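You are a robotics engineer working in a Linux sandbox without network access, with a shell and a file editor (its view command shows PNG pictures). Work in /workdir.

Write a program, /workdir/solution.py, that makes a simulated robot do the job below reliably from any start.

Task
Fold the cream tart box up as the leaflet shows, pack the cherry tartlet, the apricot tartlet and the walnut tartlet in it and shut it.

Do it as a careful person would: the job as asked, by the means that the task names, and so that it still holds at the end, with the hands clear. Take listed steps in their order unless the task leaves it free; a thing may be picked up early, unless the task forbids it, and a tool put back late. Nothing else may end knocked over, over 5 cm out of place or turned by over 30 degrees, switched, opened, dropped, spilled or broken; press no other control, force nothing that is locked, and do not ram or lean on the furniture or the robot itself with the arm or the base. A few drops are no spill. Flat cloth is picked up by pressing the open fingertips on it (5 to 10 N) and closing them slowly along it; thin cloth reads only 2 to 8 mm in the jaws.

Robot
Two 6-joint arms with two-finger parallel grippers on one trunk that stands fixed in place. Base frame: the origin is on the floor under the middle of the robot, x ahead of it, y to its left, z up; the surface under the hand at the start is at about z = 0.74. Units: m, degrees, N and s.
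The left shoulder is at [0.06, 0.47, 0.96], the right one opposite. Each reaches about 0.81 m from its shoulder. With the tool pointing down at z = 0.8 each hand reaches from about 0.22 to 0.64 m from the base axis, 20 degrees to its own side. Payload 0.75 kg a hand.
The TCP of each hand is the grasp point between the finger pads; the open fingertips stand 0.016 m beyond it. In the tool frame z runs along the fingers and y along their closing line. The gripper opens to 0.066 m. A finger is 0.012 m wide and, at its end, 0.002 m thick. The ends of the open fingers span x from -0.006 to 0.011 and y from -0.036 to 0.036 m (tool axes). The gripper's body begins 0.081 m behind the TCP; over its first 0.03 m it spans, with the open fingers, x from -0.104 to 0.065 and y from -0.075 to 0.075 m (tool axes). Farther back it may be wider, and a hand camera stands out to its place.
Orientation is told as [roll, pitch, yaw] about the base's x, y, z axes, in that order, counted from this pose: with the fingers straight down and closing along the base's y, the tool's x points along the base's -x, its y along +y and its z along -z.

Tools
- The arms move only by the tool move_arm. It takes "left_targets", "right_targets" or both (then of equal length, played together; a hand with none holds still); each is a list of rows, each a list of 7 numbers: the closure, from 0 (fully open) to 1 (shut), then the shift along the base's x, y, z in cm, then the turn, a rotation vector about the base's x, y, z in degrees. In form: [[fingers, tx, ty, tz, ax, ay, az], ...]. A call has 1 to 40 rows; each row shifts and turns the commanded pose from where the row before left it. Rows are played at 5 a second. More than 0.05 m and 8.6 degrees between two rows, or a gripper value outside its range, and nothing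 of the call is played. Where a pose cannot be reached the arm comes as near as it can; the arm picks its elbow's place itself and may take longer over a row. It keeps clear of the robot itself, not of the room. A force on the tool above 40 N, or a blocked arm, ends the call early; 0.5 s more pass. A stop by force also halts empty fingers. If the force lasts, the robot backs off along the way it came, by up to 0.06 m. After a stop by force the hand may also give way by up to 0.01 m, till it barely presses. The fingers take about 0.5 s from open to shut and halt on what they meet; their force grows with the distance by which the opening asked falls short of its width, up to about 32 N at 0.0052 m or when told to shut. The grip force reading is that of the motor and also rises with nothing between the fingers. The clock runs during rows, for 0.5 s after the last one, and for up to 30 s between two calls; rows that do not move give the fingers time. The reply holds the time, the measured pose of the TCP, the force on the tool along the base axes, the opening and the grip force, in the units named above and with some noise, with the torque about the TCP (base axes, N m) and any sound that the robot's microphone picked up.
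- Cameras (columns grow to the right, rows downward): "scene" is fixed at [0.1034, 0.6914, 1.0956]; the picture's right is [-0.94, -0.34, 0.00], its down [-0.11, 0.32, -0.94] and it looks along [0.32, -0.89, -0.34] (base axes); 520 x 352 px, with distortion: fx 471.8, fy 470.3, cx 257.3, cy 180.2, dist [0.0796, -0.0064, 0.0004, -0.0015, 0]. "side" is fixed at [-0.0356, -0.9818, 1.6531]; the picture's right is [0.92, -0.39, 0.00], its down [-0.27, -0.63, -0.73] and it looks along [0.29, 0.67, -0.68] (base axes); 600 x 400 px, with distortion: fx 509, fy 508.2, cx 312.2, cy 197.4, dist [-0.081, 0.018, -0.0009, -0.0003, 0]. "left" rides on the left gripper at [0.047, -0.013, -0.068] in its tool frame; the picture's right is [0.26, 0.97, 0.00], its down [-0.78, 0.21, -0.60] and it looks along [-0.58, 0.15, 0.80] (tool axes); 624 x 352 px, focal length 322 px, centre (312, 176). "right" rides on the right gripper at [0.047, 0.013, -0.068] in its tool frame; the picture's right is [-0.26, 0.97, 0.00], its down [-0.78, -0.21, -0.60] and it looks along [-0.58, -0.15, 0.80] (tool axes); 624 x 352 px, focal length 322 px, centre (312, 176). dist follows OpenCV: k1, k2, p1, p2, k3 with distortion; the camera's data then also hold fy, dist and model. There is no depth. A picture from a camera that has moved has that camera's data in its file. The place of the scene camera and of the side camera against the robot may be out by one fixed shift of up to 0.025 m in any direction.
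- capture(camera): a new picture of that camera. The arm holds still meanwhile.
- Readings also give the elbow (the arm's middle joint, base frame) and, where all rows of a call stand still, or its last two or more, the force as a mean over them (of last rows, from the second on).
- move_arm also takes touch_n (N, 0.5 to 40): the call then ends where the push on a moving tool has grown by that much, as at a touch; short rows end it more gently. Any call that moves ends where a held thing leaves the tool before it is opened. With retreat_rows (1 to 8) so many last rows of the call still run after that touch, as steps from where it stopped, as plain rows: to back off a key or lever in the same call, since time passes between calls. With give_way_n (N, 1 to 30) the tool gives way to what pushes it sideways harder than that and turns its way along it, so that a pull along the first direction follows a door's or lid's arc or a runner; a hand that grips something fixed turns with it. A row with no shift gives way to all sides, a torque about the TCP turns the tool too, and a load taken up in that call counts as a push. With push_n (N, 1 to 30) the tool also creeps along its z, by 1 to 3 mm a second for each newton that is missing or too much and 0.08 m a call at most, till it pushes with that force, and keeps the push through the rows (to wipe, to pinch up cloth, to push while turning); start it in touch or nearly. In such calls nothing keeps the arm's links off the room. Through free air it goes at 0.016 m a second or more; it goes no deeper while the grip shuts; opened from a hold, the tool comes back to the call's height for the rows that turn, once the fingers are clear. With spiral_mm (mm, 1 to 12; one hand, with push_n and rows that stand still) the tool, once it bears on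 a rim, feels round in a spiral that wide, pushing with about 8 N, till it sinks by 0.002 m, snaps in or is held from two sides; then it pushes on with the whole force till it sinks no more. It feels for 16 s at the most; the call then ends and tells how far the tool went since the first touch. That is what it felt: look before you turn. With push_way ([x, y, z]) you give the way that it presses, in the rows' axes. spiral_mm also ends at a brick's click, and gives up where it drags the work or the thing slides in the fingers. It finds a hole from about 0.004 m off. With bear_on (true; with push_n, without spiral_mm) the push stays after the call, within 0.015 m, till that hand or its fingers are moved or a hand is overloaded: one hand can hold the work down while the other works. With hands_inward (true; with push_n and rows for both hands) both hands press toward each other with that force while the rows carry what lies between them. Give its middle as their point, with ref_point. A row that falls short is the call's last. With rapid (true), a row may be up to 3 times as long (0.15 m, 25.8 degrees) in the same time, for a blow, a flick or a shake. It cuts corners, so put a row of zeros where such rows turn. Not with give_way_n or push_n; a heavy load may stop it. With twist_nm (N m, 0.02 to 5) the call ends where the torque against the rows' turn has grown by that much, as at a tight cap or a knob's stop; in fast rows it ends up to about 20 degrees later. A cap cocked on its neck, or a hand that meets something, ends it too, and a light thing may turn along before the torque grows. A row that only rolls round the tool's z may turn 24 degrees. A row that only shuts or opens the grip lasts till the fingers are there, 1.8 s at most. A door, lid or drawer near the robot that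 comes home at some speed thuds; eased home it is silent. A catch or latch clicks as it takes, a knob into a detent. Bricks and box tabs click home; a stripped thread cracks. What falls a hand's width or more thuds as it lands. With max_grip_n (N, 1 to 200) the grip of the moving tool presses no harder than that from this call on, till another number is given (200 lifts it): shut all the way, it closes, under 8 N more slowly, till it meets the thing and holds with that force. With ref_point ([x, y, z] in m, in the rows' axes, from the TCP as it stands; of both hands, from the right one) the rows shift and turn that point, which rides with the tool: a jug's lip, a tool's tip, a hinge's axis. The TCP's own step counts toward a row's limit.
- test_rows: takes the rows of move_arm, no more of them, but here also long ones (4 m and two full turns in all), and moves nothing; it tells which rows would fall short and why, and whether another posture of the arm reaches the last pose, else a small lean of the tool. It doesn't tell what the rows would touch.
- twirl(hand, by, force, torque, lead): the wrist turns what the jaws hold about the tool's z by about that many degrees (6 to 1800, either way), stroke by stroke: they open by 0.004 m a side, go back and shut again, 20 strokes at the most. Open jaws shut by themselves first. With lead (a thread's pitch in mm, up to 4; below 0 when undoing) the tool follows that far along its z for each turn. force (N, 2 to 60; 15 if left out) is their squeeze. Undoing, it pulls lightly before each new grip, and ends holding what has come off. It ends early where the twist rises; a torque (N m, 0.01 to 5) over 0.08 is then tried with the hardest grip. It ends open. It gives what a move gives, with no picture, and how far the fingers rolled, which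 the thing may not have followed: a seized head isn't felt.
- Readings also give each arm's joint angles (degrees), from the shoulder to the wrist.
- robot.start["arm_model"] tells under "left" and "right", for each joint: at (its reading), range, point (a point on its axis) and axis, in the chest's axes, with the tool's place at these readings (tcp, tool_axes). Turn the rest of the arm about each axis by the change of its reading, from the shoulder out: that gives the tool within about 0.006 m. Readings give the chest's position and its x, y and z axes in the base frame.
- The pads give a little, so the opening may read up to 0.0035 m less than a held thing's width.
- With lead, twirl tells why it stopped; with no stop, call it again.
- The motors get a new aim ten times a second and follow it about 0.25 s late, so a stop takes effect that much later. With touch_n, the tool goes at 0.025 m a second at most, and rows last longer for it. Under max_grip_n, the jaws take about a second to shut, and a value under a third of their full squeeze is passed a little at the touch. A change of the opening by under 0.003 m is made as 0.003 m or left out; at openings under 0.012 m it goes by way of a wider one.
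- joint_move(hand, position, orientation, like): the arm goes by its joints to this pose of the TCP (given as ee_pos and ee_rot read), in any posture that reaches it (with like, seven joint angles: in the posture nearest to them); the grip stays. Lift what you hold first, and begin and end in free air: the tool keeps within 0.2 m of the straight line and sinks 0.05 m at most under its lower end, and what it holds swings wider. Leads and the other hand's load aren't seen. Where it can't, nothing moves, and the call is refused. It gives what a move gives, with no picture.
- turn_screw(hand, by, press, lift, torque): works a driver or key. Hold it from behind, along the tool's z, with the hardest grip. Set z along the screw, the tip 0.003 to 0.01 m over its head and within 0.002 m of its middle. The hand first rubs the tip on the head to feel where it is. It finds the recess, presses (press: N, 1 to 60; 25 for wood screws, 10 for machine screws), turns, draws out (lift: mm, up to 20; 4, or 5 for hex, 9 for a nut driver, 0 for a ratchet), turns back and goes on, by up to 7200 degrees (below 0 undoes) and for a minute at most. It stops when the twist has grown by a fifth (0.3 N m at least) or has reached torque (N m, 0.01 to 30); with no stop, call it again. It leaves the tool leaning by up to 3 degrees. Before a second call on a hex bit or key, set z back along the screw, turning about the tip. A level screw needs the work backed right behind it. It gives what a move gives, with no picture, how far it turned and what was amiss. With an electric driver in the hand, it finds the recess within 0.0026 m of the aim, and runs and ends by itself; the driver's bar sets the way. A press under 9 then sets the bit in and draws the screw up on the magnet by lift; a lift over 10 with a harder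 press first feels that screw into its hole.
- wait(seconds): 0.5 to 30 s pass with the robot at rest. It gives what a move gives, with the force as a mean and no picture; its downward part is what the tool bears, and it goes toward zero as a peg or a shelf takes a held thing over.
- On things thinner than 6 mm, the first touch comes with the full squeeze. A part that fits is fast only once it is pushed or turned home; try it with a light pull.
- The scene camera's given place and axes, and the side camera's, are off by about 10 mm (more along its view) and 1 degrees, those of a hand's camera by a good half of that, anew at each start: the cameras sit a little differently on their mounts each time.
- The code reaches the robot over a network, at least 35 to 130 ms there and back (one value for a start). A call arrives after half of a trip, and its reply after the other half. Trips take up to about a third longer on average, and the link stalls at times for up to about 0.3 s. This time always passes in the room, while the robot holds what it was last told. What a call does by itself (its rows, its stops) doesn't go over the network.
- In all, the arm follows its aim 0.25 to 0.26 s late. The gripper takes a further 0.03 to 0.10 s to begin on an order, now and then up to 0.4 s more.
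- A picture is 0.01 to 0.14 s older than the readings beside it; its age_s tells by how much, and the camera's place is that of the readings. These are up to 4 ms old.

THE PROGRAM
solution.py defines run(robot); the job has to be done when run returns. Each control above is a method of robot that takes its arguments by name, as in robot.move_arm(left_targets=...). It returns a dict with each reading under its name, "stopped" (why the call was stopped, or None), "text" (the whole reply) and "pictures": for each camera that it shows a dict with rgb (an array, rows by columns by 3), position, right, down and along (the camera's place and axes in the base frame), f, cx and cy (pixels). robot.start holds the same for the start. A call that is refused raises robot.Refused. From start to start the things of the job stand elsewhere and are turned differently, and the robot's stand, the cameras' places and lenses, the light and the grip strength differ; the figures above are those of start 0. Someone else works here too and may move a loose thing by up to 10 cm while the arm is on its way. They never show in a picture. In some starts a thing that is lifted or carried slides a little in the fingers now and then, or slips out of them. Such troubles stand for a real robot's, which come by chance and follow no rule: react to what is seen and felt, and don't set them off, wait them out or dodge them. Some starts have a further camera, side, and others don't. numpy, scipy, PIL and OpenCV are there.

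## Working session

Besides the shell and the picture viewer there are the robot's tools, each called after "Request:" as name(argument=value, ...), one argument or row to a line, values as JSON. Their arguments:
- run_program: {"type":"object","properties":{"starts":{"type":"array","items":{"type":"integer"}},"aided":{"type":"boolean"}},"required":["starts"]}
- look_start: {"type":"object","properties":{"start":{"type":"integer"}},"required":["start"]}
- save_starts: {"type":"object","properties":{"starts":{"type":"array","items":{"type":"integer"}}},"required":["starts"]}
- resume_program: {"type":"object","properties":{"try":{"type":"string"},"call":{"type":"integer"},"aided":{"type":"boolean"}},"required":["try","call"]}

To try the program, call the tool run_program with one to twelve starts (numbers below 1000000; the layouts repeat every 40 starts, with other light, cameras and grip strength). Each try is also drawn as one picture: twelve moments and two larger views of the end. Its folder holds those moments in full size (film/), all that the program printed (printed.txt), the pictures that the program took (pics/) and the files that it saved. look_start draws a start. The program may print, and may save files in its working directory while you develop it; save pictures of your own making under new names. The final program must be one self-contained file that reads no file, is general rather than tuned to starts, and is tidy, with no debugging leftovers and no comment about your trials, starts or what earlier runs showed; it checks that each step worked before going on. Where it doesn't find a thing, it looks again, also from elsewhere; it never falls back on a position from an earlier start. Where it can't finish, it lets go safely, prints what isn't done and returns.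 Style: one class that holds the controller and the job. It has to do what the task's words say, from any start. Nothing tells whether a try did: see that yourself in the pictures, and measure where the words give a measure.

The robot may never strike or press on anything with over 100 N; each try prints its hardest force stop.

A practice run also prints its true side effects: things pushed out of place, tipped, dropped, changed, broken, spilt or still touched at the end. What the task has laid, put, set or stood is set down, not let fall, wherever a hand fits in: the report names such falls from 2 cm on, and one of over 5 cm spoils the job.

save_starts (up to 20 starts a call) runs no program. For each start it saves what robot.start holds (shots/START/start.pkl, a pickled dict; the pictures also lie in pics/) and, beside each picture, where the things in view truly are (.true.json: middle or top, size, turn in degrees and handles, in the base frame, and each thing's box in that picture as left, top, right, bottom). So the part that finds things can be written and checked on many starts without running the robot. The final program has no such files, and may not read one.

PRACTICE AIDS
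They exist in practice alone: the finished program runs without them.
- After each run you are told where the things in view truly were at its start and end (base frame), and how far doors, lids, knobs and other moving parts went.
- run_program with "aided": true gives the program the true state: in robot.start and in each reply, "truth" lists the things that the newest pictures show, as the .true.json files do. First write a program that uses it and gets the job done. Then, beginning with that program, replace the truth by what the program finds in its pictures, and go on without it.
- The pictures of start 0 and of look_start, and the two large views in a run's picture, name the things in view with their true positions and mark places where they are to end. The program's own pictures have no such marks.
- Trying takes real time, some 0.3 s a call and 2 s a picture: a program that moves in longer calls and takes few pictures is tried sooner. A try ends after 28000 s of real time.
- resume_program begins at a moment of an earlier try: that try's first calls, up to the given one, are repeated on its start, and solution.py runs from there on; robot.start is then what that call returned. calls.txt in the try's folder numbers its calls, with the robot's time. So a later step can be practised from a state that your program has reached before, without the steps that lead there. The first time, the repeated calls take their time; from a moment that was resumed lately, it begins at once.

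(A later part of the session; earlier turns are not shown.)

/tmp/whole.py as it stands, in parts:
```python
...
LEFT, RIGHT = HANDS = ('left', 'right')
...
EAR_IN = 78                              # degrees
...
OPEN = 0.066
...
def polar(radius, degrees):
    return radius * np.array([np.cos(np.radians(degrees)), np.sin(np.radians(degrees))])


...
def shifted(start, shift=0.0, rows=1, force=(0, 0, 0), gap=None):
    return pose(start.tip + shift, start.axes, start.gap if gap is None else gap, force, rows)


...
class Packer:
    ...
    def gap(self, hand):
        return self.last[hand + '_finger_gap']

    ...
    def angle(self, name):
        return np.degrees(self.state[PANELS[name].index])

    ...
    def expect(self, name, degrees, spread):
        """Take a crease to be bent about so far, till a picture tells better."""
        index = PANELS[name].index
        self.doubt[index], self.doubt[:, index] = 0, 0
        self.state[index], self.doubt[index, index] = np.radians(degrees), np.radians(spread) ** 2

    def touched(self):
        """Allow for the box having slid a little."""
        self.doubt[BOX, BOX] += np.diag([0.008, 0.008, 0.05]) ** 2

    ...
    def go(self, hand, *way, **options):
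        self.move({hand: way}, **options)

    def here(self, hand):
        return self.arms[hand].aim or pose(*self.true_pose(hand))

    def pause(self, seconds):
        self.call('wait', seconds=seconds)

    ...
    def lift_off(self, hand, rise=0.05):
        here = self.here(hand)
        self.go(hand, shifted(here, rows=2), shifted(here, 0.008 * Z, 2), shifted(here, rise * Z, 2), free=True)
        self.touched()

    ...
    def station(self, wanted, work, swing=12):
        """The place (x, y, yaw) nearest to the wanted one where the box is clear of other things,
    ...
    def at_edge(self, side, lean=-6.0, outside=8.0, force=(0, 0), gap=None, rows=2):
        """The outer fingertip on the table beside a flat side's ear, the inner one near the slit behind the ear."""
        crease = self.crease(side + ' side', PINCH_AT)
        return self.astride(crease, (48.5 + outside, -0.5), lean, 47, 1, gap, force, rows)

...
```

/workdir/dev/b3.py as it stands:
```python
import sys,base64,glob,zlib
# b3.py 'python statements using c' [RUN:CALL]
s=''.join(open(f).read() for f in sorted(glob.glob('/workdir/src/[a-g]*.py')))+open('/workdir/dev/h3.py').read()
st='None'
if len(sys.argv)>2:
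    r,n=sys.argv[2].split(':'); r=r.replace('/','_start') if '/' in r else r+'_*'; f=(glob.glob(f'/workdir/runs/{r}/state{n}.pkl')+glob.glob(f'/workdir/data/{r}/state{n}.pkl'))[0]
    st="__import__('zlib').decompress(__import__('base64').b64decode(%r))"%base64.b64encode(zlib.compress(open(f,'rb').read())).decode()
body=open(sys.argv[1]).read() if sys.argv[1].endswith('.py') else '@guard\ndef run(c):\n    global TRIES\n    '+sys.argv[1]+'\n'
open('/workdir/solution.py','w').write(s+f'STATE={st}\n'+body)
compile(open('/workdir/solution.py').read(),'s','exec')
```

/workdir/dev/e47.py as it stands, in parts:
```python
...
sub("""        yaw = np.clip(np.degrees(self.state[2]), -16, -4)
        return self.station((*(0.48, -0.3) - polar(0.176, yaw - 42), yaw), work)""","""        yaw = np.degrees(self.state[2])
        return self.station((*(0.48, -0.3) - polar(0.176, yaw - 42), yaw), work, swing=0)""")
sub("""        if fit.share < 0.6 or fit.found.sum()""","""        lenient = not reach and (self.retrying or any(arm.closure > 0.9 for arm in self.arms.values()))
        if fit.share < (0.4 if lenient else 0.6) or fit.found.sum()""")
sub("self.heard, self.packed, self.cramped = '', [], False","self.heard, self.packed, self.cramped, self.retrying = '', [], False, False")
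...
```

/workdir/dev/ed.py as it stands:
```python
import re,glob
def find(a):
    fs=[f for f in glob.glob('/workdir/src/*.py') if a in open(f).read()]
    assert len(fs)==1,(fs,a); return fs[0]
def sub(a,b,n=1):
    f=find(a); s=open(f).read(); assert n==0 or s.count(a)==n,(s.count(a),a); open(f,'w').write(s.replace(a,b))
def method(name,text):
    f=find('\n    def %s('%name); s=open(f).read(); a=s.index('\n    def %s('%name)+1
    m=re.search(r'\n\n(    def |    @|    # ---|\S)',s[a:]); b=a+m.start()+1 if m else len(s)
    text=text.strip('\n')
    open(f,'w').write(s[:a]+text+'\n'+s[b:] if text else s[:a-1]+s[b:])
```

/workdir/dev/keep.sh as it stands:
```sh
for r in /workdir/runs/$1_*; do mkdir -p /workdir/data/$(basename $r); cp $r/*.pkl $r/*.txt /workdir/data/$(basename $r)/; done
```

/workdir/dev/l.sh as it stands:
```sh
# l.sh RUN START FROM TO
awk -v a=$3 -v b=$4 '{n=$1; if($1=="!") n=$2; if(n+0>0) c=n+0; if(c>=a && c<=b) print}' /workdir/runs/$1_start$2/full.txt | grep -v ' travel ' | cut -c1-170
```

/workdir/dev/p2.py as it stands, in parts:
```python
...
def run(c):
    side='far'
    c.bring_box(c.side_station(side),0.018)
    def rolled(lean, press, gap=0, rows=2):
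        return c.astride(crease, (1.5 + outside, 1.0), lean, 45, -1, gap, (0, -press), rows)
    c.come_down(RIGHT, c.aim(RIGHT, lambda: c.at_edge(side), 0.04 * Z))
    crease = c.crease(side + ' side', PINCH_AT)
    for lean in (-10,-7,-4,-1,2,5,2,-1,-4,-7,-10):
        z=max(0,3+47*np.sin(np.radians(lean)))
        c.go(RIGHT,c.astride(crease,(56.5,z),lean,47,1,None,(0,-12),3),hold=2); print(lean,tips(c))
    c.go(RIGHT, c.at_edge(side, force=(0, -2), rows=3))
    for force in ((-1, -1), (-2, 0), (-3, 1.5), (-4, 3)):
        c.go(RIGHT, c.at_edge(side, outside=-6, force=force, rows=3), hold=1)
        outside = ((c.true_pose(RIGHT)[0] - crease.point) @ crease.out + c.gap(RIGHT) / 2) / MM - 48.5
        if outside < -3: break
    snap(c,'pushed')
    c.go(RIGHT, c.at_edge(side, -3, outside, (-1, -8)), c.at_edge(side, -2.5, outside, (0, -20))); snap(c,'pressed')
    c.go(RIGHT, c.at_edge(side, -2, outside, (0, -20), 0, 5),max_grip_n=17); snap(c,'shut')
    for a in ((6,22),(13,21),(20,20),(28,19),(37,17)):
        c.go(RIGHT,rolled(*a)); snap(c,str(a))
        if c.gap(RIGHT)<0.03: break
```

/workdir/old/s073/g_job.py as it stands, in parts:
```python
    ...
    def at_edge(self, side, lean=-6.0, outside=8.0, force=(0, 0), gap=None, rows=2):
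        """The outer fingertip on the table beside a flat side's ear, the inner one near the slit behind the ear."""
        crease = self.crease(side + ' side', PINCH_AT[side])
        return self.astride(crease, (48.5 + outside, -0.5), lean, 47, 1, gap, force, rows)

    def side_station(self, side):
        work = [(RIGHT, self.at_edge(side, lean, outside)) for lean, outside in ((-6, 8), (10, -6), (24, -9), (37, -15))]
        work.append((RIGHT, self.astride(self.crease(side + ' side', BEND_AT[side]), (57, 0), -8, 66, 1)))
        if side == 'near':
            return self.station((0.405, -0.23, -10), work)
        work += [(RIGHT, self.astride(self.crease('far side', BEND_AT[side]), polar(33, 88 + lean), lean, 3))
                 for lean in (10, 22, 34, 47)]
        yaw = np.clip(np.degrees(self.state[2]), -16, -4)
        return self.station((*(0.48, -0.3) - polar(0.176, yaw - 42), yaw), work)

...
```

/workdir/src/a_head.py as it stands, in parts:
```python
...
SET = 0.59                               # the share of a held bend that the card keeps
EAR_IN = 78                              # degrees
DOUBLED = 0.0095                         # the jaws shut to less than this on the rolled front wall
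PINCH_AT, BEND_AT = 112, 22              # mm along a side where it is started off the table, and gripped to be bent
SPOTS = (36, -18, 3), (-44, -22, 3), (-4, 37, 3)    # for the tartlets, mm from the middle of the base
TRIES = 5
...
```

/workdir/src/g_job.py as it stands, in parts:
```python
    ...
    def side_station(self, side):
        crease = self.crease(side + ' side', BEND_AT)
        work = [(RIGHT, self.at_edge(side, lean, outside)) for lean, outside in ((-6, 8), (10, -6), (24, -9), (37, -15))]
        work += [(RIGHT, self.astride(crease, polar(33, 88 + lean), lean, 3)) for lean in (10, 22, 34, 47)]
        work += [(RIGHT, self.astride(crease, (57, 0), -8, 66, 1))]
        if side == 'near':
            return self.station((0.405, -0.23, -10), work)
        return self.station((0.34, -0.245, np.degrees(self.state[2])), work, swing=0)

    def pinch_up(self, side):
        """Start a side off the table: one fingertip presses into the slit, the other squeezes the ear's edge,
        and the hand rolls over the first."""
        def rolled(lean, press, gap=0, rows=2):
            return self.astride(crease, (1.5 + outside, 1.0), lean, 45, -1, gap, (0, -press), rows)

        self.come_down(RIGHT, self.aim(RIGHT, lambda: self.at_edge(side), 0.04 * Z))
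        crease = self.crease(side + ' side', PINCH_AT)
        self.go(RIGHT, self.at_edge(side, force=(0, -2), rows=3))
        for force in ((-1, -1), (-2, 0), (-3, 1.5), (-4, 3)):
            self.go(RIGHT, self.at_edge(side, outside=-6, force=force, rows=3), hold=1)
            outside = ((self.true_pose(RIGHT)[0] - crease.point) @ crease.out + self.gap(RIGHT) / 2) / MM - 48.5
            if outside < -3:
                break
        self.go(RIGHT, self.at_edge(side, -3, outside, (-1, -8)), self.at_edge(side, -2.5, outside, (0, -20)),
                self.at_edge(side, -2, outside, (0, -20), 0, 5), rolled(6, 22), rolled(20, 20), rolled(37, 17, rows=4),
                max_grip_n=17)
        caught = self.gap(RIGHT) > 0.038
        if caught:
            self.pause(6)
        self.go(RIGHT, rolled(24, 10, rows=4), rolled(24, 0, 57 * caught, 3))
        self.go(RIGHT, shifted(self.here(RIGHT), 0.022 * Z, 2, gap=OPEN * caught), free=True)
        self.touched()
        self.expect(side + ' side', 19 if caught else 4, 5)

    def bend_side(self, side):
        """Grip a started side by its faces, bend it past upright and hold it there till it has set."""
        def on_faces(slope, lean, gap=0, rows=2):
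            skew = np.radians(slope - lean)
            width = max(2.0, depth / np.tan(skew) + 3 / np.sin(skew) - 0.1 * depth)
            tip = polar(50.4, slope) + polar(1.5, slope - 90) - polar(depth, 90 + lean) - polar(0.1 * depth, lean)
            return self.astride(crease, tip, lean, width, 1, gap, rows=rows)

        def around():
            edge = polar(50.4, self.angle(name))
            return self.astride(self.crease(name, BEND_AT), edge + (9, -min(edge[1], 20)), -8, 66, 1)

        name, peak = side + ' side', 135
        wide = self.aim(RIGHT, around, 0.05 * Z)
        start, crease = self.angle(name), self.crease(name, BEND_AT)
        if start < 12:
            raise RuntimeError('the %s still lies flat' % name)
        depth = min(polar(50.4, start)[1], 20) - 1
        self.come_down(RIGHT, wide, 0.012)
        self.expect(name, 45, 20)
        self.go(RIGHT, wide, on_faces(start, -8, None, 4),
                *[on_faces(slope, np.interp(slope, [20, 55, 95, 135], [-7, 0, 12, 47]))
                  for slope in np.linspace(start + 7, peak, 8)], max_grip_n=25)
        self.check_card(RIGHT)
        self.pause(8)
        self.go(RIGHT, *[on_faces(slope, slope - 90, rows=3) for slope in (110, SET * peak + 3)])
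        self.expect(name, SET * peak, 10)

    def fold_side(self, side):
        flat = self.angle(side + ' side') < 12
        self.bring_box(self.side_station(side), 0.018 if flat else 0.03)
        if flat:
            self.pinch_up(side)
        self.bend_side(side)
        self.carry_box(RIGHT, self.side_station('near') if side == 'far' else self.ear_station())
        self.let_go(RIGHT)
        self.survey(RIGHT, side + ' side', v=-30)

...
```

View /workdir/v/a.png

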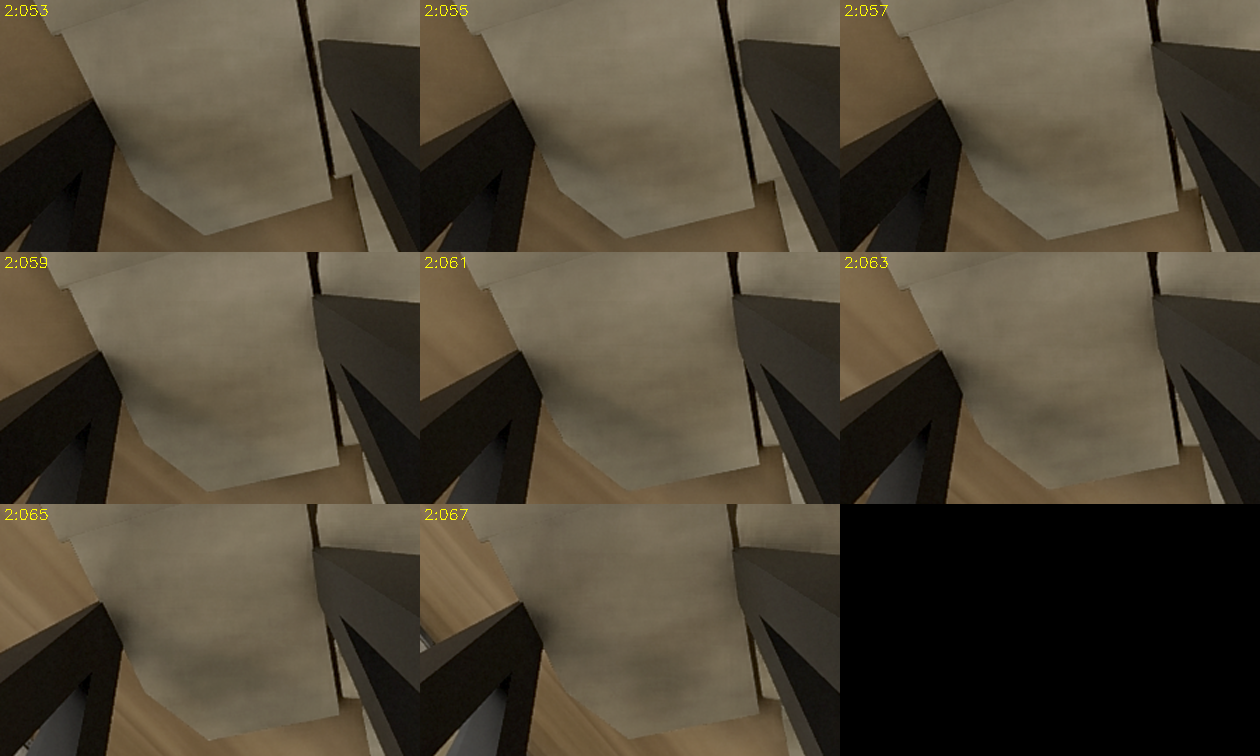

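```bash
cd /workdir && cat > dev/e49.py <<'E'
from ed import *
sub("""PINCH_AT, BEND_AT = 112, 22              # mm along a side where it is started off the table, and gripped to be bent
""","""PINCH_AT = {'far': -114, 'near': 112}    # mm along a side where it is started off the table
BEND_AT = {'far': -50, 'near': 20}       # and where it is gripped to be bent
""")
sub("PINCH_AT)","PINCH_AT[side])",0); sub("BEND_AT)","BEND_AT[side])",0)
sub("""        return self.station((0.34, -0.245, np.degrees(self.state[2])), work, swing=0)
""","""        yaw = np.degrees(self.state[2])
        pinch = self.arms[RIGHT].points[1][:2] + polar(0.47, np.clip(yaw + 30, 22, 40))
        return self.station((*pinch - polar(0.174, yaw - 41), yaw), work, swing=0)
""")
sub("""        self.go(RIGHT, self.at_edge(side, -3, outside, (-1, -8)), self.at_edge(side, -2.5, outside, (0, -20)),
                self.at_edge(side, -2, outside, (0, -20), 0, 5), rolled(6, 22), rolled(20, 20), rolled(37, 17, rows=4),
                max_grip_n=17)
        caught = self.gap(RIGHT) > 0.038
        if caught:
            self.pause(6)
        self.go(RIGHT, rolled(24, 10, rows=4), rolled(24, 0, 57 * caught, 3))
        self.go(RIGHT, shifted(self.here(RIGHT), 0.022 * Z, 2, gap=OPEN * caught), free=True)
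        self.touched()
        self.expect(side + ' side', 19 if caught else 4, 5)
""","""        self.go(RIGHT, self.at_edge(side, -3, outside, (-1, -8)), self.at_edge(side, -2.5, outside, (0, -20)), hold=2)
        self.go(RIGHT, self.at_edge(side, -2, outside, (0, -20), 0, 5), max_grip_n=17)
        self.expect(side + ' side', 12, 7)
        for goal in (rolled(6, 22, rows=3), rolled(20, 20, rows=5), rolled(33 if side == 'far' else 38, 17, rows=6)):
            self.go(RIGHT, goal, hold=1)
            if self.gap(RIGHT) < 0.038:
                self.lift_off(RIGHT)
                raise RuntimeError('the ear slipped from the fingertips')
        self.pause(8)
        self.go(RIGHT, rolled(24, 10, rows=4), rolled(24, 0, 57, 3))
        self.go(RIGHT, shifted(self.here(RIGHT), 0.022 * Z, 2, gap=OPEN), free=True)
        self.touched()
        self.expect(side + ' side', 18, 5)
""")
sub("""        if start < 12:
            raise RuntimeError('the %s still lies flat' % name)""","""        if start < STARTED:
            raise RuntimeError('the %s still lies flat' % name)""")
sub("flat = self.angle(side + ' side') < 12","flat = self.angle(side + ' side') < STARTED")
sub("EAR_IN = 78                              # degrees","STARTED, EAR_IN = 12, 78                 # degrees at which a side can be gripped, and an ear is in")
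E
PYTHONPATH=dev python3 dev/e49.py && python3 dev/b3.py 'TRIES=3; c.job(2)' && (UPTO=1 python3 dev/dry.py $(seq 0 19) p > /tmp/d1.txt & UPTO=1 python3 dev/dry.py $(seq 20 39) p > /tmp/d2.txt; wait; cat /tmp/d1.txt /tmp/d2.txt | sed -E 's/ 0:[-0-9,]+ \|/ |/g; s/fold_side.//g; s/ bend_side.(sweep|rkeep)=[-0-9]+//g' | grep '=' )
```

```text
9 0:267,-103,6 | park/sweep=3 bring_box/rkeep=3
14 0:396,-243,2 | bend_side/rjump=32
16 0:282,-114,4 | park/sweep=-5
30 0:326,-181,0 | park/sweep=5
```

Request:
run_program(
  starts=[2,3,4,14,24,31],
  aided=true,
)

```text
start 2: the program ran to its end; ended at 166 s after 74 calls; force stops 0; side effects: none; picture: runs/076_start2/film.png
truly, at the start (base frame, m): cream tart box middle [0.457, -0.129, 0.741], turned 152.0 degrees; cherry tartlet middle [0.397, 0.121, 0.754], turned 10.0 degrees; cream tart box inside top [0.456, -0.13, 0.743], turned 152.0 degrees; apricot tartlet middle [0.386, 0.202, 0.754], turned 50.0 degrees; walnut tartlet middle [0.376, 0.284, 0.754], turned 90.0 degrees; black baking tray middle [0.386, 0.202, 0.746], turned 10.0 degrees; cream tart box right front ear middle [0.404, 0.032, 0.741], turned to -0.0 degrees (shut 90.0, open 0.0); cream tart box right back ear middle [0.294, -0.174, 0.741], turned to 0.0 degrees (shut 90.0, open 0.0); cream tart box right side middle [0.349, -0.071, 0.741], turned to 0.0 degrees (shut 90.0, open 0.0); cream tart box back wall middle [0.402, -0.232, 0.741], turned to -0.0 degrees (shut 90.0, open 0.0); cream tart box right lid wing middle [0.249, -0.28, 0.741], turned to 0.0 degrees (shut 90.0, open 0.0); cream tart box inner wall middle [0.539, 0.024, 0.741], turned to -0.0 degrees (shut 90.0, open 0.0); cream tart box lid middle [0.349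, -0.33, 0.741], turned to 0.0 degrees (shut 90.0, open 0.0); cream tart box wall top middle [0.526, -0.001, 0.741], turned to -0.0 degrees (shut 90.0, open 0.0); cream tart box front wall middle [0.512, -0.026, 0.741], turned to -0.0 degrees (shut 90.0, open 0.0); cream tart box left back ear middle [0.51, -0.289, 0.741], turned to 0.0 degrees (shut 90.0, open 0.0)
truly, at the end (base frame, m): cream tart box middle [0.368, -0.224, 0.742], turned 180.0 degrees; cherry tartlet middle [0.397, 0.121, 0.754], turned 10.0 degrees; cream tart box inside top [0.368, -0.226, 0.743], turned 180.0 degrees; apricot tartlet middle [0.386, 0.202, 0.754], turned 50.0 degrees; walnut tartlet middle [0.376, 0.284, 0.754], turned 90.0 degrees; cream tart box left back ear middle [0.47, -0.341, 0.766], turned to -1.4 degrees (shut 90.0, open 0.0); cream tart box right back ear middle [0.265, -0.34, 0.766], turned to -1.3 degrees (shut 90.0, open 0.0); cream tart box back wall middle [0.367, -0.341, 0.742], turned to 0.0 degrees (shut 90.0, open 0.0); cream tart box lid middle [0.367, -0.453, 0.742], turned to -0.0 degrees (shut 90.0, open 0.0); cream tart box left side middle [0.47, -0.225, 0.766], turned to 79.3 degrees (shut 90.0, open 0.0); cream tart box right side middle [0.266, -0.224, 0.766], turned to 79.2 degrees (shut 90.0, open 0.0); black baking tray middle [0.386, 0.202, 0.746], turned 10.0 degrees; cream tart box left lid wing middle [0.479, -0.457, 0.742], turned to 0.3 degrees (shut 90.0, open 0.0); cream tart box right lid wing middle [0.254, -0.455, 0.742], turned to 0.2 degrees (shut 90.0, open 0.0); cream tart box lid flap middle [0.366, -0.56, 0.742], turned to 0.0 degrees (shut 90.0, open 0.0); cream tart box left front ear middle [0.471, -0.108, 0.766], turned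 to -1.2 degrees (shut 90.0, open 0.0)
truly, parts that move: cream tart box right front ear turns from 90 (shut) to 0 (open) degrees: -0 at the start, -1.8 to 9.7 on the way, -1.3 at the end; cream tart box right back ear turns from 90 (shut) to 0 (open) degrees: 0 at the start, -1.9 to 0.2 on the way, -1.3 at the end; cream tart box right side turns from 90 (shut) to 0 (open) degrees: 0 at the start, 0 to 135.7 on the way, 79.2 at the end; cream tart box back wall turns from 90 (shut) to 0 (open) degrees: -0 at the start, -1.3 to -0 on the way, 0 at the end; cream tart box right lid wing turns from 90 (shut) to 0 (open) degrees: 0 at the start, 0 to 0.2 on the way, 0.2 at the end; cream tart box inner wall turns from 90 (shut) to 0 (open) degrees: -0 at the start, -0 to -0 on the way, 0 at the end; cream tart box lid turns from 90 (shut) to 0 (open) degrees: 0 at the start, 0 to 0.2 on the way, -0 at the end; cream tart box wall top turns from 90 (shut) to 0 (open) degrees: -0 at the start, -0 to 0.1 on the way, 0.1 at the end

start 3: the program ran to its end; ended at 231 s after 96 calls; force stops 0; side effects: none; picture: runs/076_start3/film.png
truly, at the start (base frame, m): cream tart box middle [0.431, -0.095, 0.741], turned -165.0 degrees; cherry tartlet middle [0.485, 0.196, 0.754], turned -78.0 degrees; cream tart box inside top [0.432, -0.097, 0.743], turned -165.0 degrees; apricot tartlet middle [0.566, 0.209, 0.754], turned -38.0 degrees; walnut tartlet middle [0.647, 0.221, 0.754], turned 2.0 degrees; cream tart box right side middle [0.313, -0.128, 0.741], turned to 0.0 degrees (shut 90.0, open 0.0); cream tart box back wall middle [0.462, -0.208, 0.741], turned to -0.0 degrees (shut 90.0, open 0.0); cream tart box right back ear middle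 [0.344, -0.24, 0.741], turned to 0.0 degrees (shut 90.0, open 0.0); cream tart box front wall middle [0.401, 0.017, 0.741], turned to -0.0 degrees (shut 90.0, open 0.0); cream tart box right front ear middle [0.282, -0.014, 0.741], turned to -0.0 degrees (shut 90.0, open 0.0); cream tart box left side middle [0.55, -0.063, 0.741], turned to 0.0 degrees (shut 90.0, open 0.0); cream tart box wall top middle [0.393, 0.045, 0.741], turned to -0.0 degrees (shut 90.0, open 0.0); cream tart box left back ear middle [0.58, -0.175, 0.741], turned to 0.0 degrees (shut 90.0, open 0.0); cream tart box lid middle [0.491, -0.316, 0.741], turned to 0.0 degrees (shut 90.0, open 0.0); cream tart box right lid wing middle [0.384, -0.348, 0.741], turned to 0.0 degrees (shut 90.0, open 0.0); lid middle [0.285, 0.95, 0.773], turned 92.0 degrees
truly, at the end (base frame, m): cream tart box middle [0.367, -0.225, 0.742], turned -180.0 degrees; cherry tartlet middle [0.485, 0.196, 0.754], turned -78.0 degrees; cream tart box inside top [0.367, -0.226, 0.743], turned -180.0 degrees; apricot tartlet middle [0.566, 0.209, 0.754], turned -38.0 degrees; walnut tartlet middle [0.647, 0.221, 0.754], turned 2.0 degrees; cream tart box right back ear middle [0.265, -0.341, 0.766], turned to -0.8 degrees (shut 90.0, open 0.0); cream tart box left back ear middle [0.47, -0.341, 0.766], turned to -1.3 degrees (shut 90.0, open 0.0); cream tart box back wall middle [0.367, -0.341, 0.741], turned to -0.0 degrees (shut 90.0, open 0.0); cream tart box lid middle [0.367, -0.453, 0.741], turned to 0.0 degrees (shut 90.0, open 0.0); cream tart box right side middle [0.265, -0.225, 0.766], turned to 79.5 degrees (shut 90.0, open 0.0); cream tart box left side middle [0.469, -0.224, 0.766], turned to 79.7 degrees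 (shut 90.0, open 0.0); cream tart box right lid wing middle [0.255, -0.456, 0.742], turned to 0.0 degrees (shut 90.0, open 0.0); cream tart box left lid wing middle [0.48, -0.456, 0.742], turned to 0.0 degrees (shut 90.0, open 0.0); cream tart box lid flap middle [0.368, -0.56, 0.741], turned to 0.0 degrees (shut 90.0, open 0.0); cream tart box right front ear middle [0.264, -0.107, 0.766], turned to -0.8 degrees (shut 90.0, open 0.0); cream tart box left front ear middle [0.469, -0.107, 0.766], turned to -1.2 degrees (shut 90.0, open 0.0)
truly, parts that move: cream tart box right side turns from 90 (shut) to 0 (open) degrees: 0 at the start, -0.1 to 134.8 on the way, 79.5 at the end; cream tart box back wall turns from 90 (shut) to 0 (open) degrees: -0 at the start, -0.5 to 2.5 on the way, -0 at the end; cream tart box right back ear turns from 90 (shut) to 0 (open) degrees: 0 at the start, -0.8 to 0.9 on the way, -0.8 at the end; cream tart box front wall turns from 90 (shut) to 0 (open) degrees: -0 at the start, -3.6 to 0.5 on the way, 0 at the end; cream tart box right front ear turns from 90 (shut) to 0 (open) degrees: -0 at the start, -8.1 to 0.6 on the way, -0.8 at the end; cream tart box left side turns from 90 (shut) to 0 (open) degrees: 0 at the start, 0 to 135.7 on the way, 79.7 at the end; cream tart box wall top turns from 90 (shut) to 0 (open) degrees: -0 at the start, -0 to 0.9 on the way, 0.4 at the end; cream tart box left back ear turns from 90 (shut) to 0 (open) degrees: 0 at the start, -1.9 to 1.5 on the way, -1.3 at the end

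start 4: the program ran to its end; ended at 207 s after 85 calls; force stops 0; side effects: none; picture: runs/076_start4/film.png
truly, at the start (base frame, m): cream tart box middle [0.335, -0.226, 0.741], turned -178.0 degrees; cherry tartlet middle [0.405, 0.057, 0.754], turned -30.0 degrees; cream tart box inside top [0.335, -0.228, 0.743], turned -178.0 degrees; apricot tartlet middle [0.449, 0.126, 0.754], turned 10.0 degrees; walnut tartlet middle [0.493, 0.196, 0.754], turned 50.0 degrees; black baking tray middle [0.449, 0.126, 0.746], turned -30.0 degrees; cream tart box inner wall middle [0.329, -0.053, 0.741], turned to 0.0 degrees (shut 90.0, open 0.0); cream tart box front wall middle [0.331, -0.109, 0.741], turned to -0.0 degrees (shut 90.0, open 0.0); cream tart box wall top middle [0.33, -0.081, 0.741], turned to -0.0 degrees (shut 90.0, open 0.0); cream tart box right front ear middle [0.208, -0.113, 0.741], turned to -0.0 degrees (shut 90.0, open 0.0); cream tart box right side middle [0.212, -0.23, 0.741], turned to 0.0 degrees (shut 90.0, open 0.0); cream tart box left front ear middle [0.453, -0.105, 0.741], turned to -0.0 degrees (shut 90.0, open 0.0); cream tart box left side middle [0.457, -0.222, 0.741], turned to 0.0 degrees (shut 90.0, open 0.0); cream tart box back wall middle [0.339, -0.343, 0.741], turned to -0.0 degrees (shut 90.0, open 0.0); cream tart box right back ear middle [0.216, -0.346, 0.741], turned to 0.0 degrees (shut 90.0, open 0.0); cream tart box left back ear middle [0.461, -0.338, 0.741], turned to 0.0 degrees (shut 90.0, open 0.0)
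truly, at the end (base frame, m): cream tart box middle [0.355, -0.243, 0.742], turned 180.0 degrees; cherry tartlet middle [0.405, 0.057, 0.754], turned -30.0 degrees; cream tart box inside top [0.355, -0.245, 0.743], turned 180.0 degrees; apricot tartlet middle [0.449, 0.126, 0.754], turned 10.0 degrees; walnut tartlet middle [0.493, 0.196, 0.754], turned 50.0 degrees; cream tart box right back ear middle [0.252, -0.36, 0.766], turned to -1.0 degrees (shut 90.0, open 0.0); cream tart box left back ear middle [0.457, -0.36, 0.766], turned to -1.2 degrees (shut 90.0, open 0.0); cream tart box back wall middle [0.355, -0.36, 0.742], turned to -0.2 degrees (shut 90.0, open 0.0); cream tart box lid middle [0.355, -0.472, 0.741], turned to 0.2 degrees (shut 90.0, open 0.0); cream tart box right side middle [0.253, -0.243, 0.766], turned to 79.7 degrees (shut 90.0, open 0.0); cream tart box left side middle [0.457, -0.243, 0.766], turned to 79.7 degrees (shut 90.0, open 0.0); cream tart box right lid wing middle [0.242, -0.475, 0.742], turned to 0.4 degrees (shut 90.0, open 0.0); cream tart box left lid wing middle [0.467, -0.475, 0.742], turned to 0.3 degrees (shut 90.0, open 0.0); cream tart box lid flap middle [0.355, -0.579, 0.742], turned to 0.1 degrees (shut 90.0, open 0.0); tart box leaflet middle [0.64, -0.326, 0.873], turned -101.0 degrees; black baking tray middle [0.449, 0.126, 0.746], turned -30.0 degrees
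truly, parts that move: cream tart box inner wall turns from 90 (shut) to 0 (open) degrees: 0 at the start, 0 to 0.3 on the way, 0.2 at the end; cream tart box front wall turns from 90 (shut) to 0 (open) degrees: -0 at the start, -3.4 to 0.6 on the way, 0.3 at the end; cream tart box wall top turns from 90 (shut) to 0 (open) degrees: -0 at the start, -0 to 1.1 on the way, 0.5 at the end; cream tart box right front ear turns from 90 (shut) to 0 (open) degrees: -0 at the start, -7.7 to 0.5 on the way, -1 at the end; cream tart box right side turns from 90 (shut) to 0 (open) degrees: 0 at the start, 0 to 135 on the way, 79.7 at the end; cream tart box left front ear turns from 90 (shut) to 0 (open) degrees: -0 at the start, -2.6 to -0 on the way, -1.1 at the end; cream tart box left side turns from 90 (shut) to 0 (open) degrees: 0 at the start, -0.1 to 136.3 on the way, 79.7 at the end; cream tart box back wall turns from 90 (shut) to 0 (open) degrees: -0 at the start, -0.5 to 2.7 on the way, -0.2 at the end

start 14: the program ran to its end; ended at 248 s after 106 calls; force stops 0; side effects: none; picture: runs/076_start14/film.png
truly, at the start (base frame, m): cream tart box middle [0.452, -0.236, 0.741], turned -179.0 degrees; cherry tartlet middle [0.476, 0.182, 0.754], turned 159.0 degrees; cream tart box inside top [0.452, -0.237, 0.743], turned -179.0 degrees; apricot tartlet middle [0.443, 0.107, 0.754], turned -161.0 degrees; walnut tartlet middle [0.41, 0.032, 0.754], turned -121.0 degrees; black baking tray middle [0.443, 0.107, 0.746], turned 159.0 degrees; cream tart box right side middle [0.329, -0.239, 0.741], turned to 0.0 degrees (shut 90.0, open 0.0); cream tart box right front ear middle [0.326, -0.121, 0.741], turned to -0.0 degrees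 (shut 90.0, open 0.0); cream tart box front wall middle [0.449, -0.119, 0.741], turned to -0.0 degrees (shut 90.0, open 0.0); cream tart box wall top middle [0.448, -0.091, 0.741], turned to -0.0 degrees (shut 90.0, open 0.0); cream tart box inner wall middle [0.447, -0.063, 0.741], turned to 0.0 degrees (shut 90.0, open 0.0); cream tart box right back ear middle [0.332, -0.355, 0.741], turned to 0.0 degrees (shut 90.0, open 0.0); cream tart box back wall middle [0.455, -0.352, 0.741], turned to -0.0 degrees (shut 90.0, open 0.0); cream tart box left side middle [0.574, -0.233, 0.741], turned to 0.0 degrees (shut 90.0, open 0.0); cream tart box left front ear middle [0.571, -0.115, 0.741], turned to -0.0 degrees (shut 90.0, open 0.0); cream tart box left back ear middle [0.577, -0.349, 0.741], turned to 0.0 degrees (shut 90.0, open 0.0)
truly, at the end (base frame, m): cream tart box middle [0.366, -0.258, 0.742], turned 179.0 degrees; cherry tartlet middle [0.476, 0.182, 0.754], turned 159.0 degrees; cream tart box inside top [0.366, -0.259, 0.743], turned 179.0 degrees; apricot tartlet middle [0.443, 0.107, 0.754], turned -161.0 degrees; walnut tartlet middle [0.41, 0.032, 0.754], turned -121.0 degrees; cream tart box right back ear middle [0.262, -0.373, 0.766], turned to -1.2 degrees (shut 90.0, open 0.0); cream tart box left back ear middle [0.467, -0.375, 0.766], turned to -1.2 degrees (shut 90.0, open 0.0); cream tart box back wall middle [0.365, -0.374, 0.742], turned to -0.1 degrees (shut 90.0, open 0.0); cream tart box lid middle [0.363, -0.486, 0.741], turned to 0.1 degrees (shut 90.0, open 0.0); cream tart box right side middle [0.264, -0.256, 0.766], turned to 79.7 degrees (shut 90.0, open 0.0); cream tart box left side middle [0.468, -0.259, 0.766], turned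 to 79.7 degrees (shut 90.0, open 0.0); cream tart box right lid wing middle [0.251, -0.488, 0.742], turned to 0.1 degrees (shut 90.0, open 0.0); cream tart box left lid wing middle [0.476, -0.491, 0.742], turned to 0.4 degrees (shut 90.0, open 0.0); cream tart box lid flap middle [0.362, -0.593, 0.742], turned to 0.1 degrees (shut 90.0, open 0.0); black baking tray middle [0.443, 0.107, 0.746], turned 159.0 degrees; cream tart box right front ear middle [0.265, -0.139, 0.766], turned to -1.2 degrees (shut 90.0, open 0.0)
truly, parts that move: cream tart box right side turns from 90 (shut) to 0 (open) degrees: 0 at the start, 0 to 135.1 on the way, 79.7 at the end; cream tart box right front ear turns from 90 (shut) to 0 (open) degrees: -0 at the start, -8.3 to 1.2 on the way, -1.2 at the end; cream tart box front wall turns from 90 (shut) to 0 (open) degrees: -0 at the start, -3.7 to 0.7 on the way, 0.5 at the end; cream tart box wall top turns from 90 (shut) to 0 (open) degrees: -0 at the start, -0 to 0.7 on the way, 0.1 at the end; cream tart box inner wall turns from 90 (shut) to 0 (open) degrees: 0 at the start, 0 to 0.2 on the way, 0 at the end; cream tart box right back ear turns from 90 (shut) to 0 (open) degrees: 0 at the start, -1.2 to 1.2 on the way, -1.2 at the end; cream tart box back wall turns from 90 (shut) to 0 (open) degrees: -0 at the start, -0.9 to 2.5 on the way, -0.1 at the end; cream tart box left side turns from 90 (shut) to 0 (open) degrees: 0 at the start, 0 to 136 on the way, 79.7 at the end

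start 24: the program ran to its end; ended at 224 s after 86 calls; force stops 0; side effects: none; picture: runs/076_start24/film.png
truly, at the start (base frame, m): cream tart box middle [0.346, -0.061, 0.741], turned -166.0 degrees; cherry tartlet middle [0.384, 0.289, 0.754], turned 121.0 degrees; cream tart box inside top [0.346, -0.062, 0.743], turned -166.0 degrees; apricot tartlet middle [0.312, 0.25, 0.754], turned 161.0 degrees; walnut tartlet middle [0.24, 0.211, 0.754], turned -159.0 degrees; cream tart box front wall middle [0.319, 0.053, 0.741], turned to -0.0 degrees (shut 90.0, open 0.0); cream tart box left side middle [0.465, -0.032, 0.741], turned to 0.0 degrees (shut 90.0, open 0.0); cream tart box wall top middle [0.312, 0.08, 0.741], turned to -0.0 degrees (shut 90.0, open 0.0); cream tart box right side middle [0.227, -0.09, 0.741], turned to 0.0 degrees (shut 90.0, open 0.0); cream tart box back wall middle [0.373, -0.174, 0.741], turned to -0.0 degrees (shut 90.0, open 0.0); black baking tray middle [0.312, 0.25, 0.746], turned 121.0 degrees; cream tart box inner wall middle [0.305, 0.107, 0.741], turned to 0.0 degrees (shut 90.0, open 0.0); cream tart box left front ear middle [0.438, 0.082, 0.741], turned to -0.0 degrees (shut 90.0, open 0.0); cream tart box right front ear middle [0.199, 0.025, 0.741], turned to -0.0 degrees (shut 90.0, open 0.0); cream tart box left back ear middle [0.492, -0.145, 0.741], turned to 0.0 degrees (shut 90.0, open 0.0); cream tart box right back ear middle [0.254, -0.202, 0.741], turned to 0.0 degrees (shut 90.0, open 0.0)
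truly, at the end (base frame, m): cream tart box middle [0.362, -0.233, 0.742], turned 179.0 degrees; cherry tartlet middle [0.384, 0.289, 0.754], turned 121.0 degrees; cream tart box inside top [0.362, -0.235, 0.743], turned 179.0 degrees; apricot tartlet middle [0.312, 0.25, 0.754], turned 161.0 degrees; walnut tartlet middle [0.24, 0.211, 0.754], turned -159.0 degrees; cream tart box right back ear middle [0.259, -0.348, 0.766], turned to -0.6 degrees (shut 90.0, open 0.0); cream tart box left back ear middle [0.464, -0.351, 0.766], turned to -1.2 degrees (shut 90.0, open 0.0); cream tart box back wall middle [0.361, -0.35, 0.742], turned to -0.0 degrees (shut 90.0, open 0.0); cream tart box lid middle [0.36, -0.461, 0.741], turned to 0.0 degrees (shut 90.0, open 0.0); black baking tray middle [0.312, 0.25, 0.746], turned 121.0 degrees; cream tart box right side middle [0.26, -0.232, 0.766], turned to 79.4 degrees (shut 90.0, open 0.0); cream tart box left side middle [0.464, -0.234, 0.766], turned to 79.7 degrees (shut 90.0, open 0.0); cream tart box right lid wing middle [0.247, -0.464, 0.742], turned to 0.4 degrees (shut 90.0, open 0.0); cream tart box left lid wing middle [0.472, -0.466, 0.742], turned to 0.4 degrees (shut 90.0, open 0.0); cream tart box lid flap middle [0.359, -0.568, 0.742], turned to 0.2 degrees (shut 90.0, open 0.0); cream tart box right front ear middle [0.261, -0.115, 0.766], turned to -0.6 degrees (shut 90.0, open 0.0)
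truly, parts that move: cream tart box front wall turns from 90 (shut) to 0 (open) degrees: -0 at the start, -3.7 to 0.2 on the way, 0 at the end; cream tart box left side turns from 90 (shut) to 0 (open) degrees: 0 at the start, 0 to 135.9 on the way, 79.7 at the end; cream tart box wall top turns from 90 (shut) to 0 (open) degrees: -0 at the start, -0 to 1 on the way, 0.5 at the end; cream tart box right side turns from 90 (shut) to 0 (open) degrees: 0 at the start, 0 to 134.6 on the way, 79.4 at the end; cream tart box back wall turns from 90 (shut) to 0 (open) degrees: -0 at the start, -0.5 to 2.5 on the way, -0 at the end; cream tart box inner wall turns from 90 (shut) to 0 (open) degrees: 0 at the start, 0 to 0.4 on the way, 0.3 at the end; cream tart box left front ear turns from 90 (shut) to 0 (open) degrees: -0 at the start, -2.1 to 0.1 on the way, -1.2 at the end; cream tart box right front ear turns from 90 (shut) to 0 (open) degrees: -0 at the start, -7.8 to 0.5 on the way, -0.6 at the end

start 31: the program ran to its end; ended at 181 s after 74 calls; force stops 0; side effects: none; picture: runs/076_start31/film.png
truly, at the start (base frame, m): cream tart box middle [0.357, -0.037, 0.741], turned -164.0 degrees; cherry tartlet middle [0.27, 0.222, 0.754], turned -12.0 degrees; cream tart box inside top [0.358, -0.038, 0.743], turned -164.0 degrees; apricot tartlet middle [0.291, 0.302, 0.754], turned 28.0 degrees; walnut tartlet middle [0.312, 0.381, 0.754], turned 68.0 degrees; cream tart box right side middle [0.24, -0.071, 0.741], turned to 0.0 degrees (shut 90.0, open 0.0); cream tart box front wall middle [0.324, 0.075, 0.741], turned to -0.0 degrees (shut 90.0, open 0.0); cream tart box right front ear middle [0.207, 0.042, 0.741], turned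 to -0.0 degrees (shut 90.0, open 0.0); cream tart box wall top middle [0.317, 0.103, 0.741], turned to -0.0 degrees (shut 90.0, open 0.0); black baking tray middle [0.291, 0.302, 0.746], turned -12.0 degrees; cream tart box inner wall middle [0.309, 0.129, 0.741], turned to 0.0 degrees (shut 90.0, open 0.0); cream tart box back wall middle [0.39, -0.149, 0.741], turned to -0.0 degrees (shut 90.0, open 0.0); cream tart box right back ear middle [0.272, -0.183, 0.741], turned to 0.0 degrees (shut 90.0, open 0.0); cream tart box left side middle [0.475, -0.002, 0.741], turned to 0.0 degrees (shut 90.0, open 0.0); cream tart box left front ear middle [0.442, 0.11, 0.741], turned to -0.0 degrees (shut 90.0, open 0.0); cream tart box left back ear middle [0.508, -0.114, 0.741], turned to 0.0 degrees (shut 90.0, open 0.0)
truly, at the end (base frame, m): cream tart box middle [0.387, -0.411, 0.742], turned 160.0 degrees; cherry tartlet middle [0.27, 0.222, 0.754], turned -12.0 degrees; cream tart box inside top [0.386, -0.413, 0.743], turned 160.0 degrees; apricot tartlet middle [0.291, 0.302, 0.754], turned 28.0 degrees; walnut tartlet middle [0.312, 0.381, 0.754], turned 68.0 degrees; black baking tray middle [0.291, 0.302, 0.746], turned -12.0 degrees; cream tart box left front ear middle [0.524, -0.336, 0.766], turned to -1.3 degrees (shut 90.0, open 0.0); cream tart box left side middle [0.483, -0.446, 0.766], turned to 78.9 degrees (shut 90.0, open 0.0); cream tart box wall top middle [0.436, -0.275, 0.742], turned to 0.1 degrees (shut 90.0, open 0.0); cream tart box front wall middle [0.426, -0.301, 0.742], turned to 1.0 degrees (shut 90.0, open 0.0); cream tart box inner wall middle [0.445, -0.249, 0.743], turned to 0.3 degrees (shut 90.0, open 0.0); cream tart box right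 front ear middle [0.312, -0.26, 0.748], turned to -0.7 degrees (shut 90.0, open 0.0); tart box leaflet middle [0.652, -0.054, 0.873], turned -78.0 degrees; cream tart box right side middle [0.272, -0.37, 0.749], turned to 16.6 degrees (shut 90.0, open 0.0); cream tart box left back ear middle [0.444, -0.556, 0.766], turned to -1.3 degrees (shut 90.0, open 0.0); cream tart box back wall middle [0.347, -0.521, 0.742], turned to 0.2 degrees (shut 90.0, open 0.0)
truly, parts that move: cream tart box right side turns from 90 (shut) to 0 (open) degrees: 0 at the start, 0 to 36.1 on the way, 16.6 at the end; cream tart box front wall turns from 90 (shut) to 0 (open) degrees: -0 at the start, -2.6 to 1 on the way, 1 at the end; cream tart box right front ear turns from 90 (shut) to 0 (open) degrees: -0 at the start, -8.6 to 1.8 on the way, -0.7 at the end; cream tart box wall top turns from 90 (shut) to 0 (open) degrees: -0 at the start, -0.2 to 0.7 on the way, 0.1 at the end; cream tart box inner wall turns from 90 (shut) to 0 (open) degrees: 0 at the start, 0 to 0.3 on the way, 0.3 at the end; cream tart box back wall turns from 90 (shut) to 0 (open) degrees: -0 at the start, -0.1 to 2 on the way, 0.2 at the end; cream tart box right back ear turns from 90 (shut) to 0 (open) degrees: 0 at the start, 0 to 1.2 on the way, 1.2 at the end; cream tart box left side turns from 90 (shut) to 0 (open) degrees: 0 at the start, 0 to 135.3 on the way, 78.9 at the end
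```

```bash
cd /workdir; sh dev/keep.sh 076; for s in 2 3 4 14 24 31; do echo == $s; grep -v '^S[12]' runs/076_start$s/out.txt | cut -c1-100; done; grep pinch_up runs/076_start31/full.txt | cut -c1-120; sh dev/l.sh 076 31 60 74
```

```text
== 2
S0 @17 t33 [457 -129 -28] err[0 -4 0] 
== 3
S0 @17 t46 [431 -95 15] err[1 -3 0] 
73 LOOK r BAD 9/80 [-4.5 93.1 3.4] BW-2~0 nfe+6~0
While trying to raise the near side: the box is not as it was.
  ! 75  thud 
== 4
S0 @17 t36 [335 -226 2] err[-1 1 0] 
62 LOOK r BAD 8/79 [19.1 102.1 -0.9] FW+2~0 BW-3~0 nfe+6~0
While trying to raise the near side: the box is not as it was.
== 14
S0 @17 t50 [452 -236 1] err[-7 2 0] 
  ! 35 stopped in row 7 (right hand): the held thing left the tool; the commanded pose is now the  
While trying to raise the far side: the ear slipped from the fingertips.
83 LOOK r BAD 10/79 [-6.4 92.9 3.2] BW-3~0 nfe+6~0
While trying to raise the near side: the box is not as it was.
  ! 85  thud 
== 24
S0 @17 t48 [346 -61 14] err[1 6 1] 
63 LOOK r BAD 8/79 [-7.1 99 4.5] FW+2~0 BW-3~0 nfe+6~0
While trying to raise the near side: the box is not as it was.
  ! 65  thud 
== 31
S0 @17 t47 [357 -37 16] err[-1 2 1] 
64 LOOK r BAD 4/79 [7.7 90.3 3.4] FW+2~0 nfe+6~0
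While trying to raise the near side: the box is not as it was.
  ! 66  thud 
68 LOOK r BAD 17/132 [23.8 128 17] 
70 LOOK r BAD 20/188 [7.5 186.8 3.5] 
72 LOOK r BAD 32/135 [-12.4 213.4 20.9] 
74 LOOK r BAD 17/130 [44.2 110.3 -6.4] ns+4~5
GAVE UP 74 the box is not to be seen [387 -411 -20] err[16 180 9] ns=17
28 pinch_up r [132 -114 3] e [2 0 -1] F [-5 -2 3] g 46.8 | [4 1 0]  
29 pinch_up r [117 -115 3] e [1 -1 0] F [7 2 -2] g 47.2 | [0 1 0]  
30 pinch_up r [118 -115 2] e [0 -1 0] F [5 3 14] g 47.2 | [0 1 0]  
31 pinch_up r [117 -116 0] e [-1 -2 -2] F [5 3 12] g 43.6 | [-1 1 0]  
32 pinch_up r [115 -116 2] e [-1 -2 -3] F [9 4 12] g 43.6 | [-3 1 -1]  fs=6
33 pinch_up r [113 -117 7] e [-2 -3 -3] F [7 3 12] g 43.6 | [-3 2 -2]  fs=19
34 pinch_up r [112 -118 13] e [-1 -4 -2] F [4 1 11] g 43.6 | [-2 3 -2]  fs=32 fbe=-2
36 pinch_up r [118 -117 12] e [3 -3 0] F [-4 -3 4] g 56.5 | [-7 0 0]  fs=17 fbe=0
37 pinch_up r [117 -114 34] e [3 0 0] F [1 0 -3] g 65.5 | [-10 -1 0]  
53 pinch_up r [-130 109 2] e [1 -3 -1] F [0 -1 7] g 46.6 | [4 2 0]  
54 pinch_up r [-112 111 3] e [5 -1 -1] F [-2 -5 2] g 46.6 | [12 0 -1]  
55 pinch_up r [-112 112 2] e [0 0 0] F [-3 -5 22] g 46.6 | [12 0 -1]  nfe=2
56 pinch_up r [-113 111 1] e [-1 -1 -1] F [-1 1 6] g 43.6 | [12 0 -1]  nfe=0
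57 pinch_up r [-114 111 2] e [-3 -1 -2] F [-4 -2 19] g 43.6 | [12 0 -1]  ns=6
58 pinch_up r [-112 111 8] e [-3 -1 -2] F [-9 -6 21] g 43.4 | [15 1 0]  ns=19
59 pinch_up r [-108 111 16] e [-3 -1 -1] F [-10 -9 26] g 43.2 | [15 3 0]  ns=36 nfe=-3
61 pinch_up r [-113 112 13] e [-4 0 2] F [-1 1 1] g 57.1 | [20 3 0]  ns=21 nfe=-1
62 pinch_up r [-106 110 34] e [3 -2 1] F [-1 1 -3] g 65.9 | [29 0 0] 4 FW=-3 ns=18
61 pinch_up r [-113 112 13] e [-4 0 2] F [-1 1 1] g 57.1 | [20 3 0]  ns=21 nfe=-1
62 pinch_up r [-106 110 34] e [3 -2 1] F [-1 1 -3] g 65.9 | [29 0 0] 4 FW=-3 ns=18
64 LOOK r BAD 4/79 [7.7 90.3 3.4] FW+2~0 nfe+6~0
While trying to raise the near side: the box is not as it was.
65 withdraw r [-128 19 113] e [1 -1 1] F [0 0 -4] g 66.1 | [3 -88 -1] 16 nfe=-9
  ! 66  thud 
68 LOOK r BAD 17/132 [23.8 128 17] 
70 LOOK r BAD 20/188 [7.5 186.8 3.5] 
72 LOOK r BAD 32/135 [-12.4 213.4 20.9] 
74 LOOK r BAD 17/130 [44.2 110.3 -6.4] ns+4~5
GAVE UP 74 the box is not to be seen [387 -411 -20] err[16 180 9] ns=17
```

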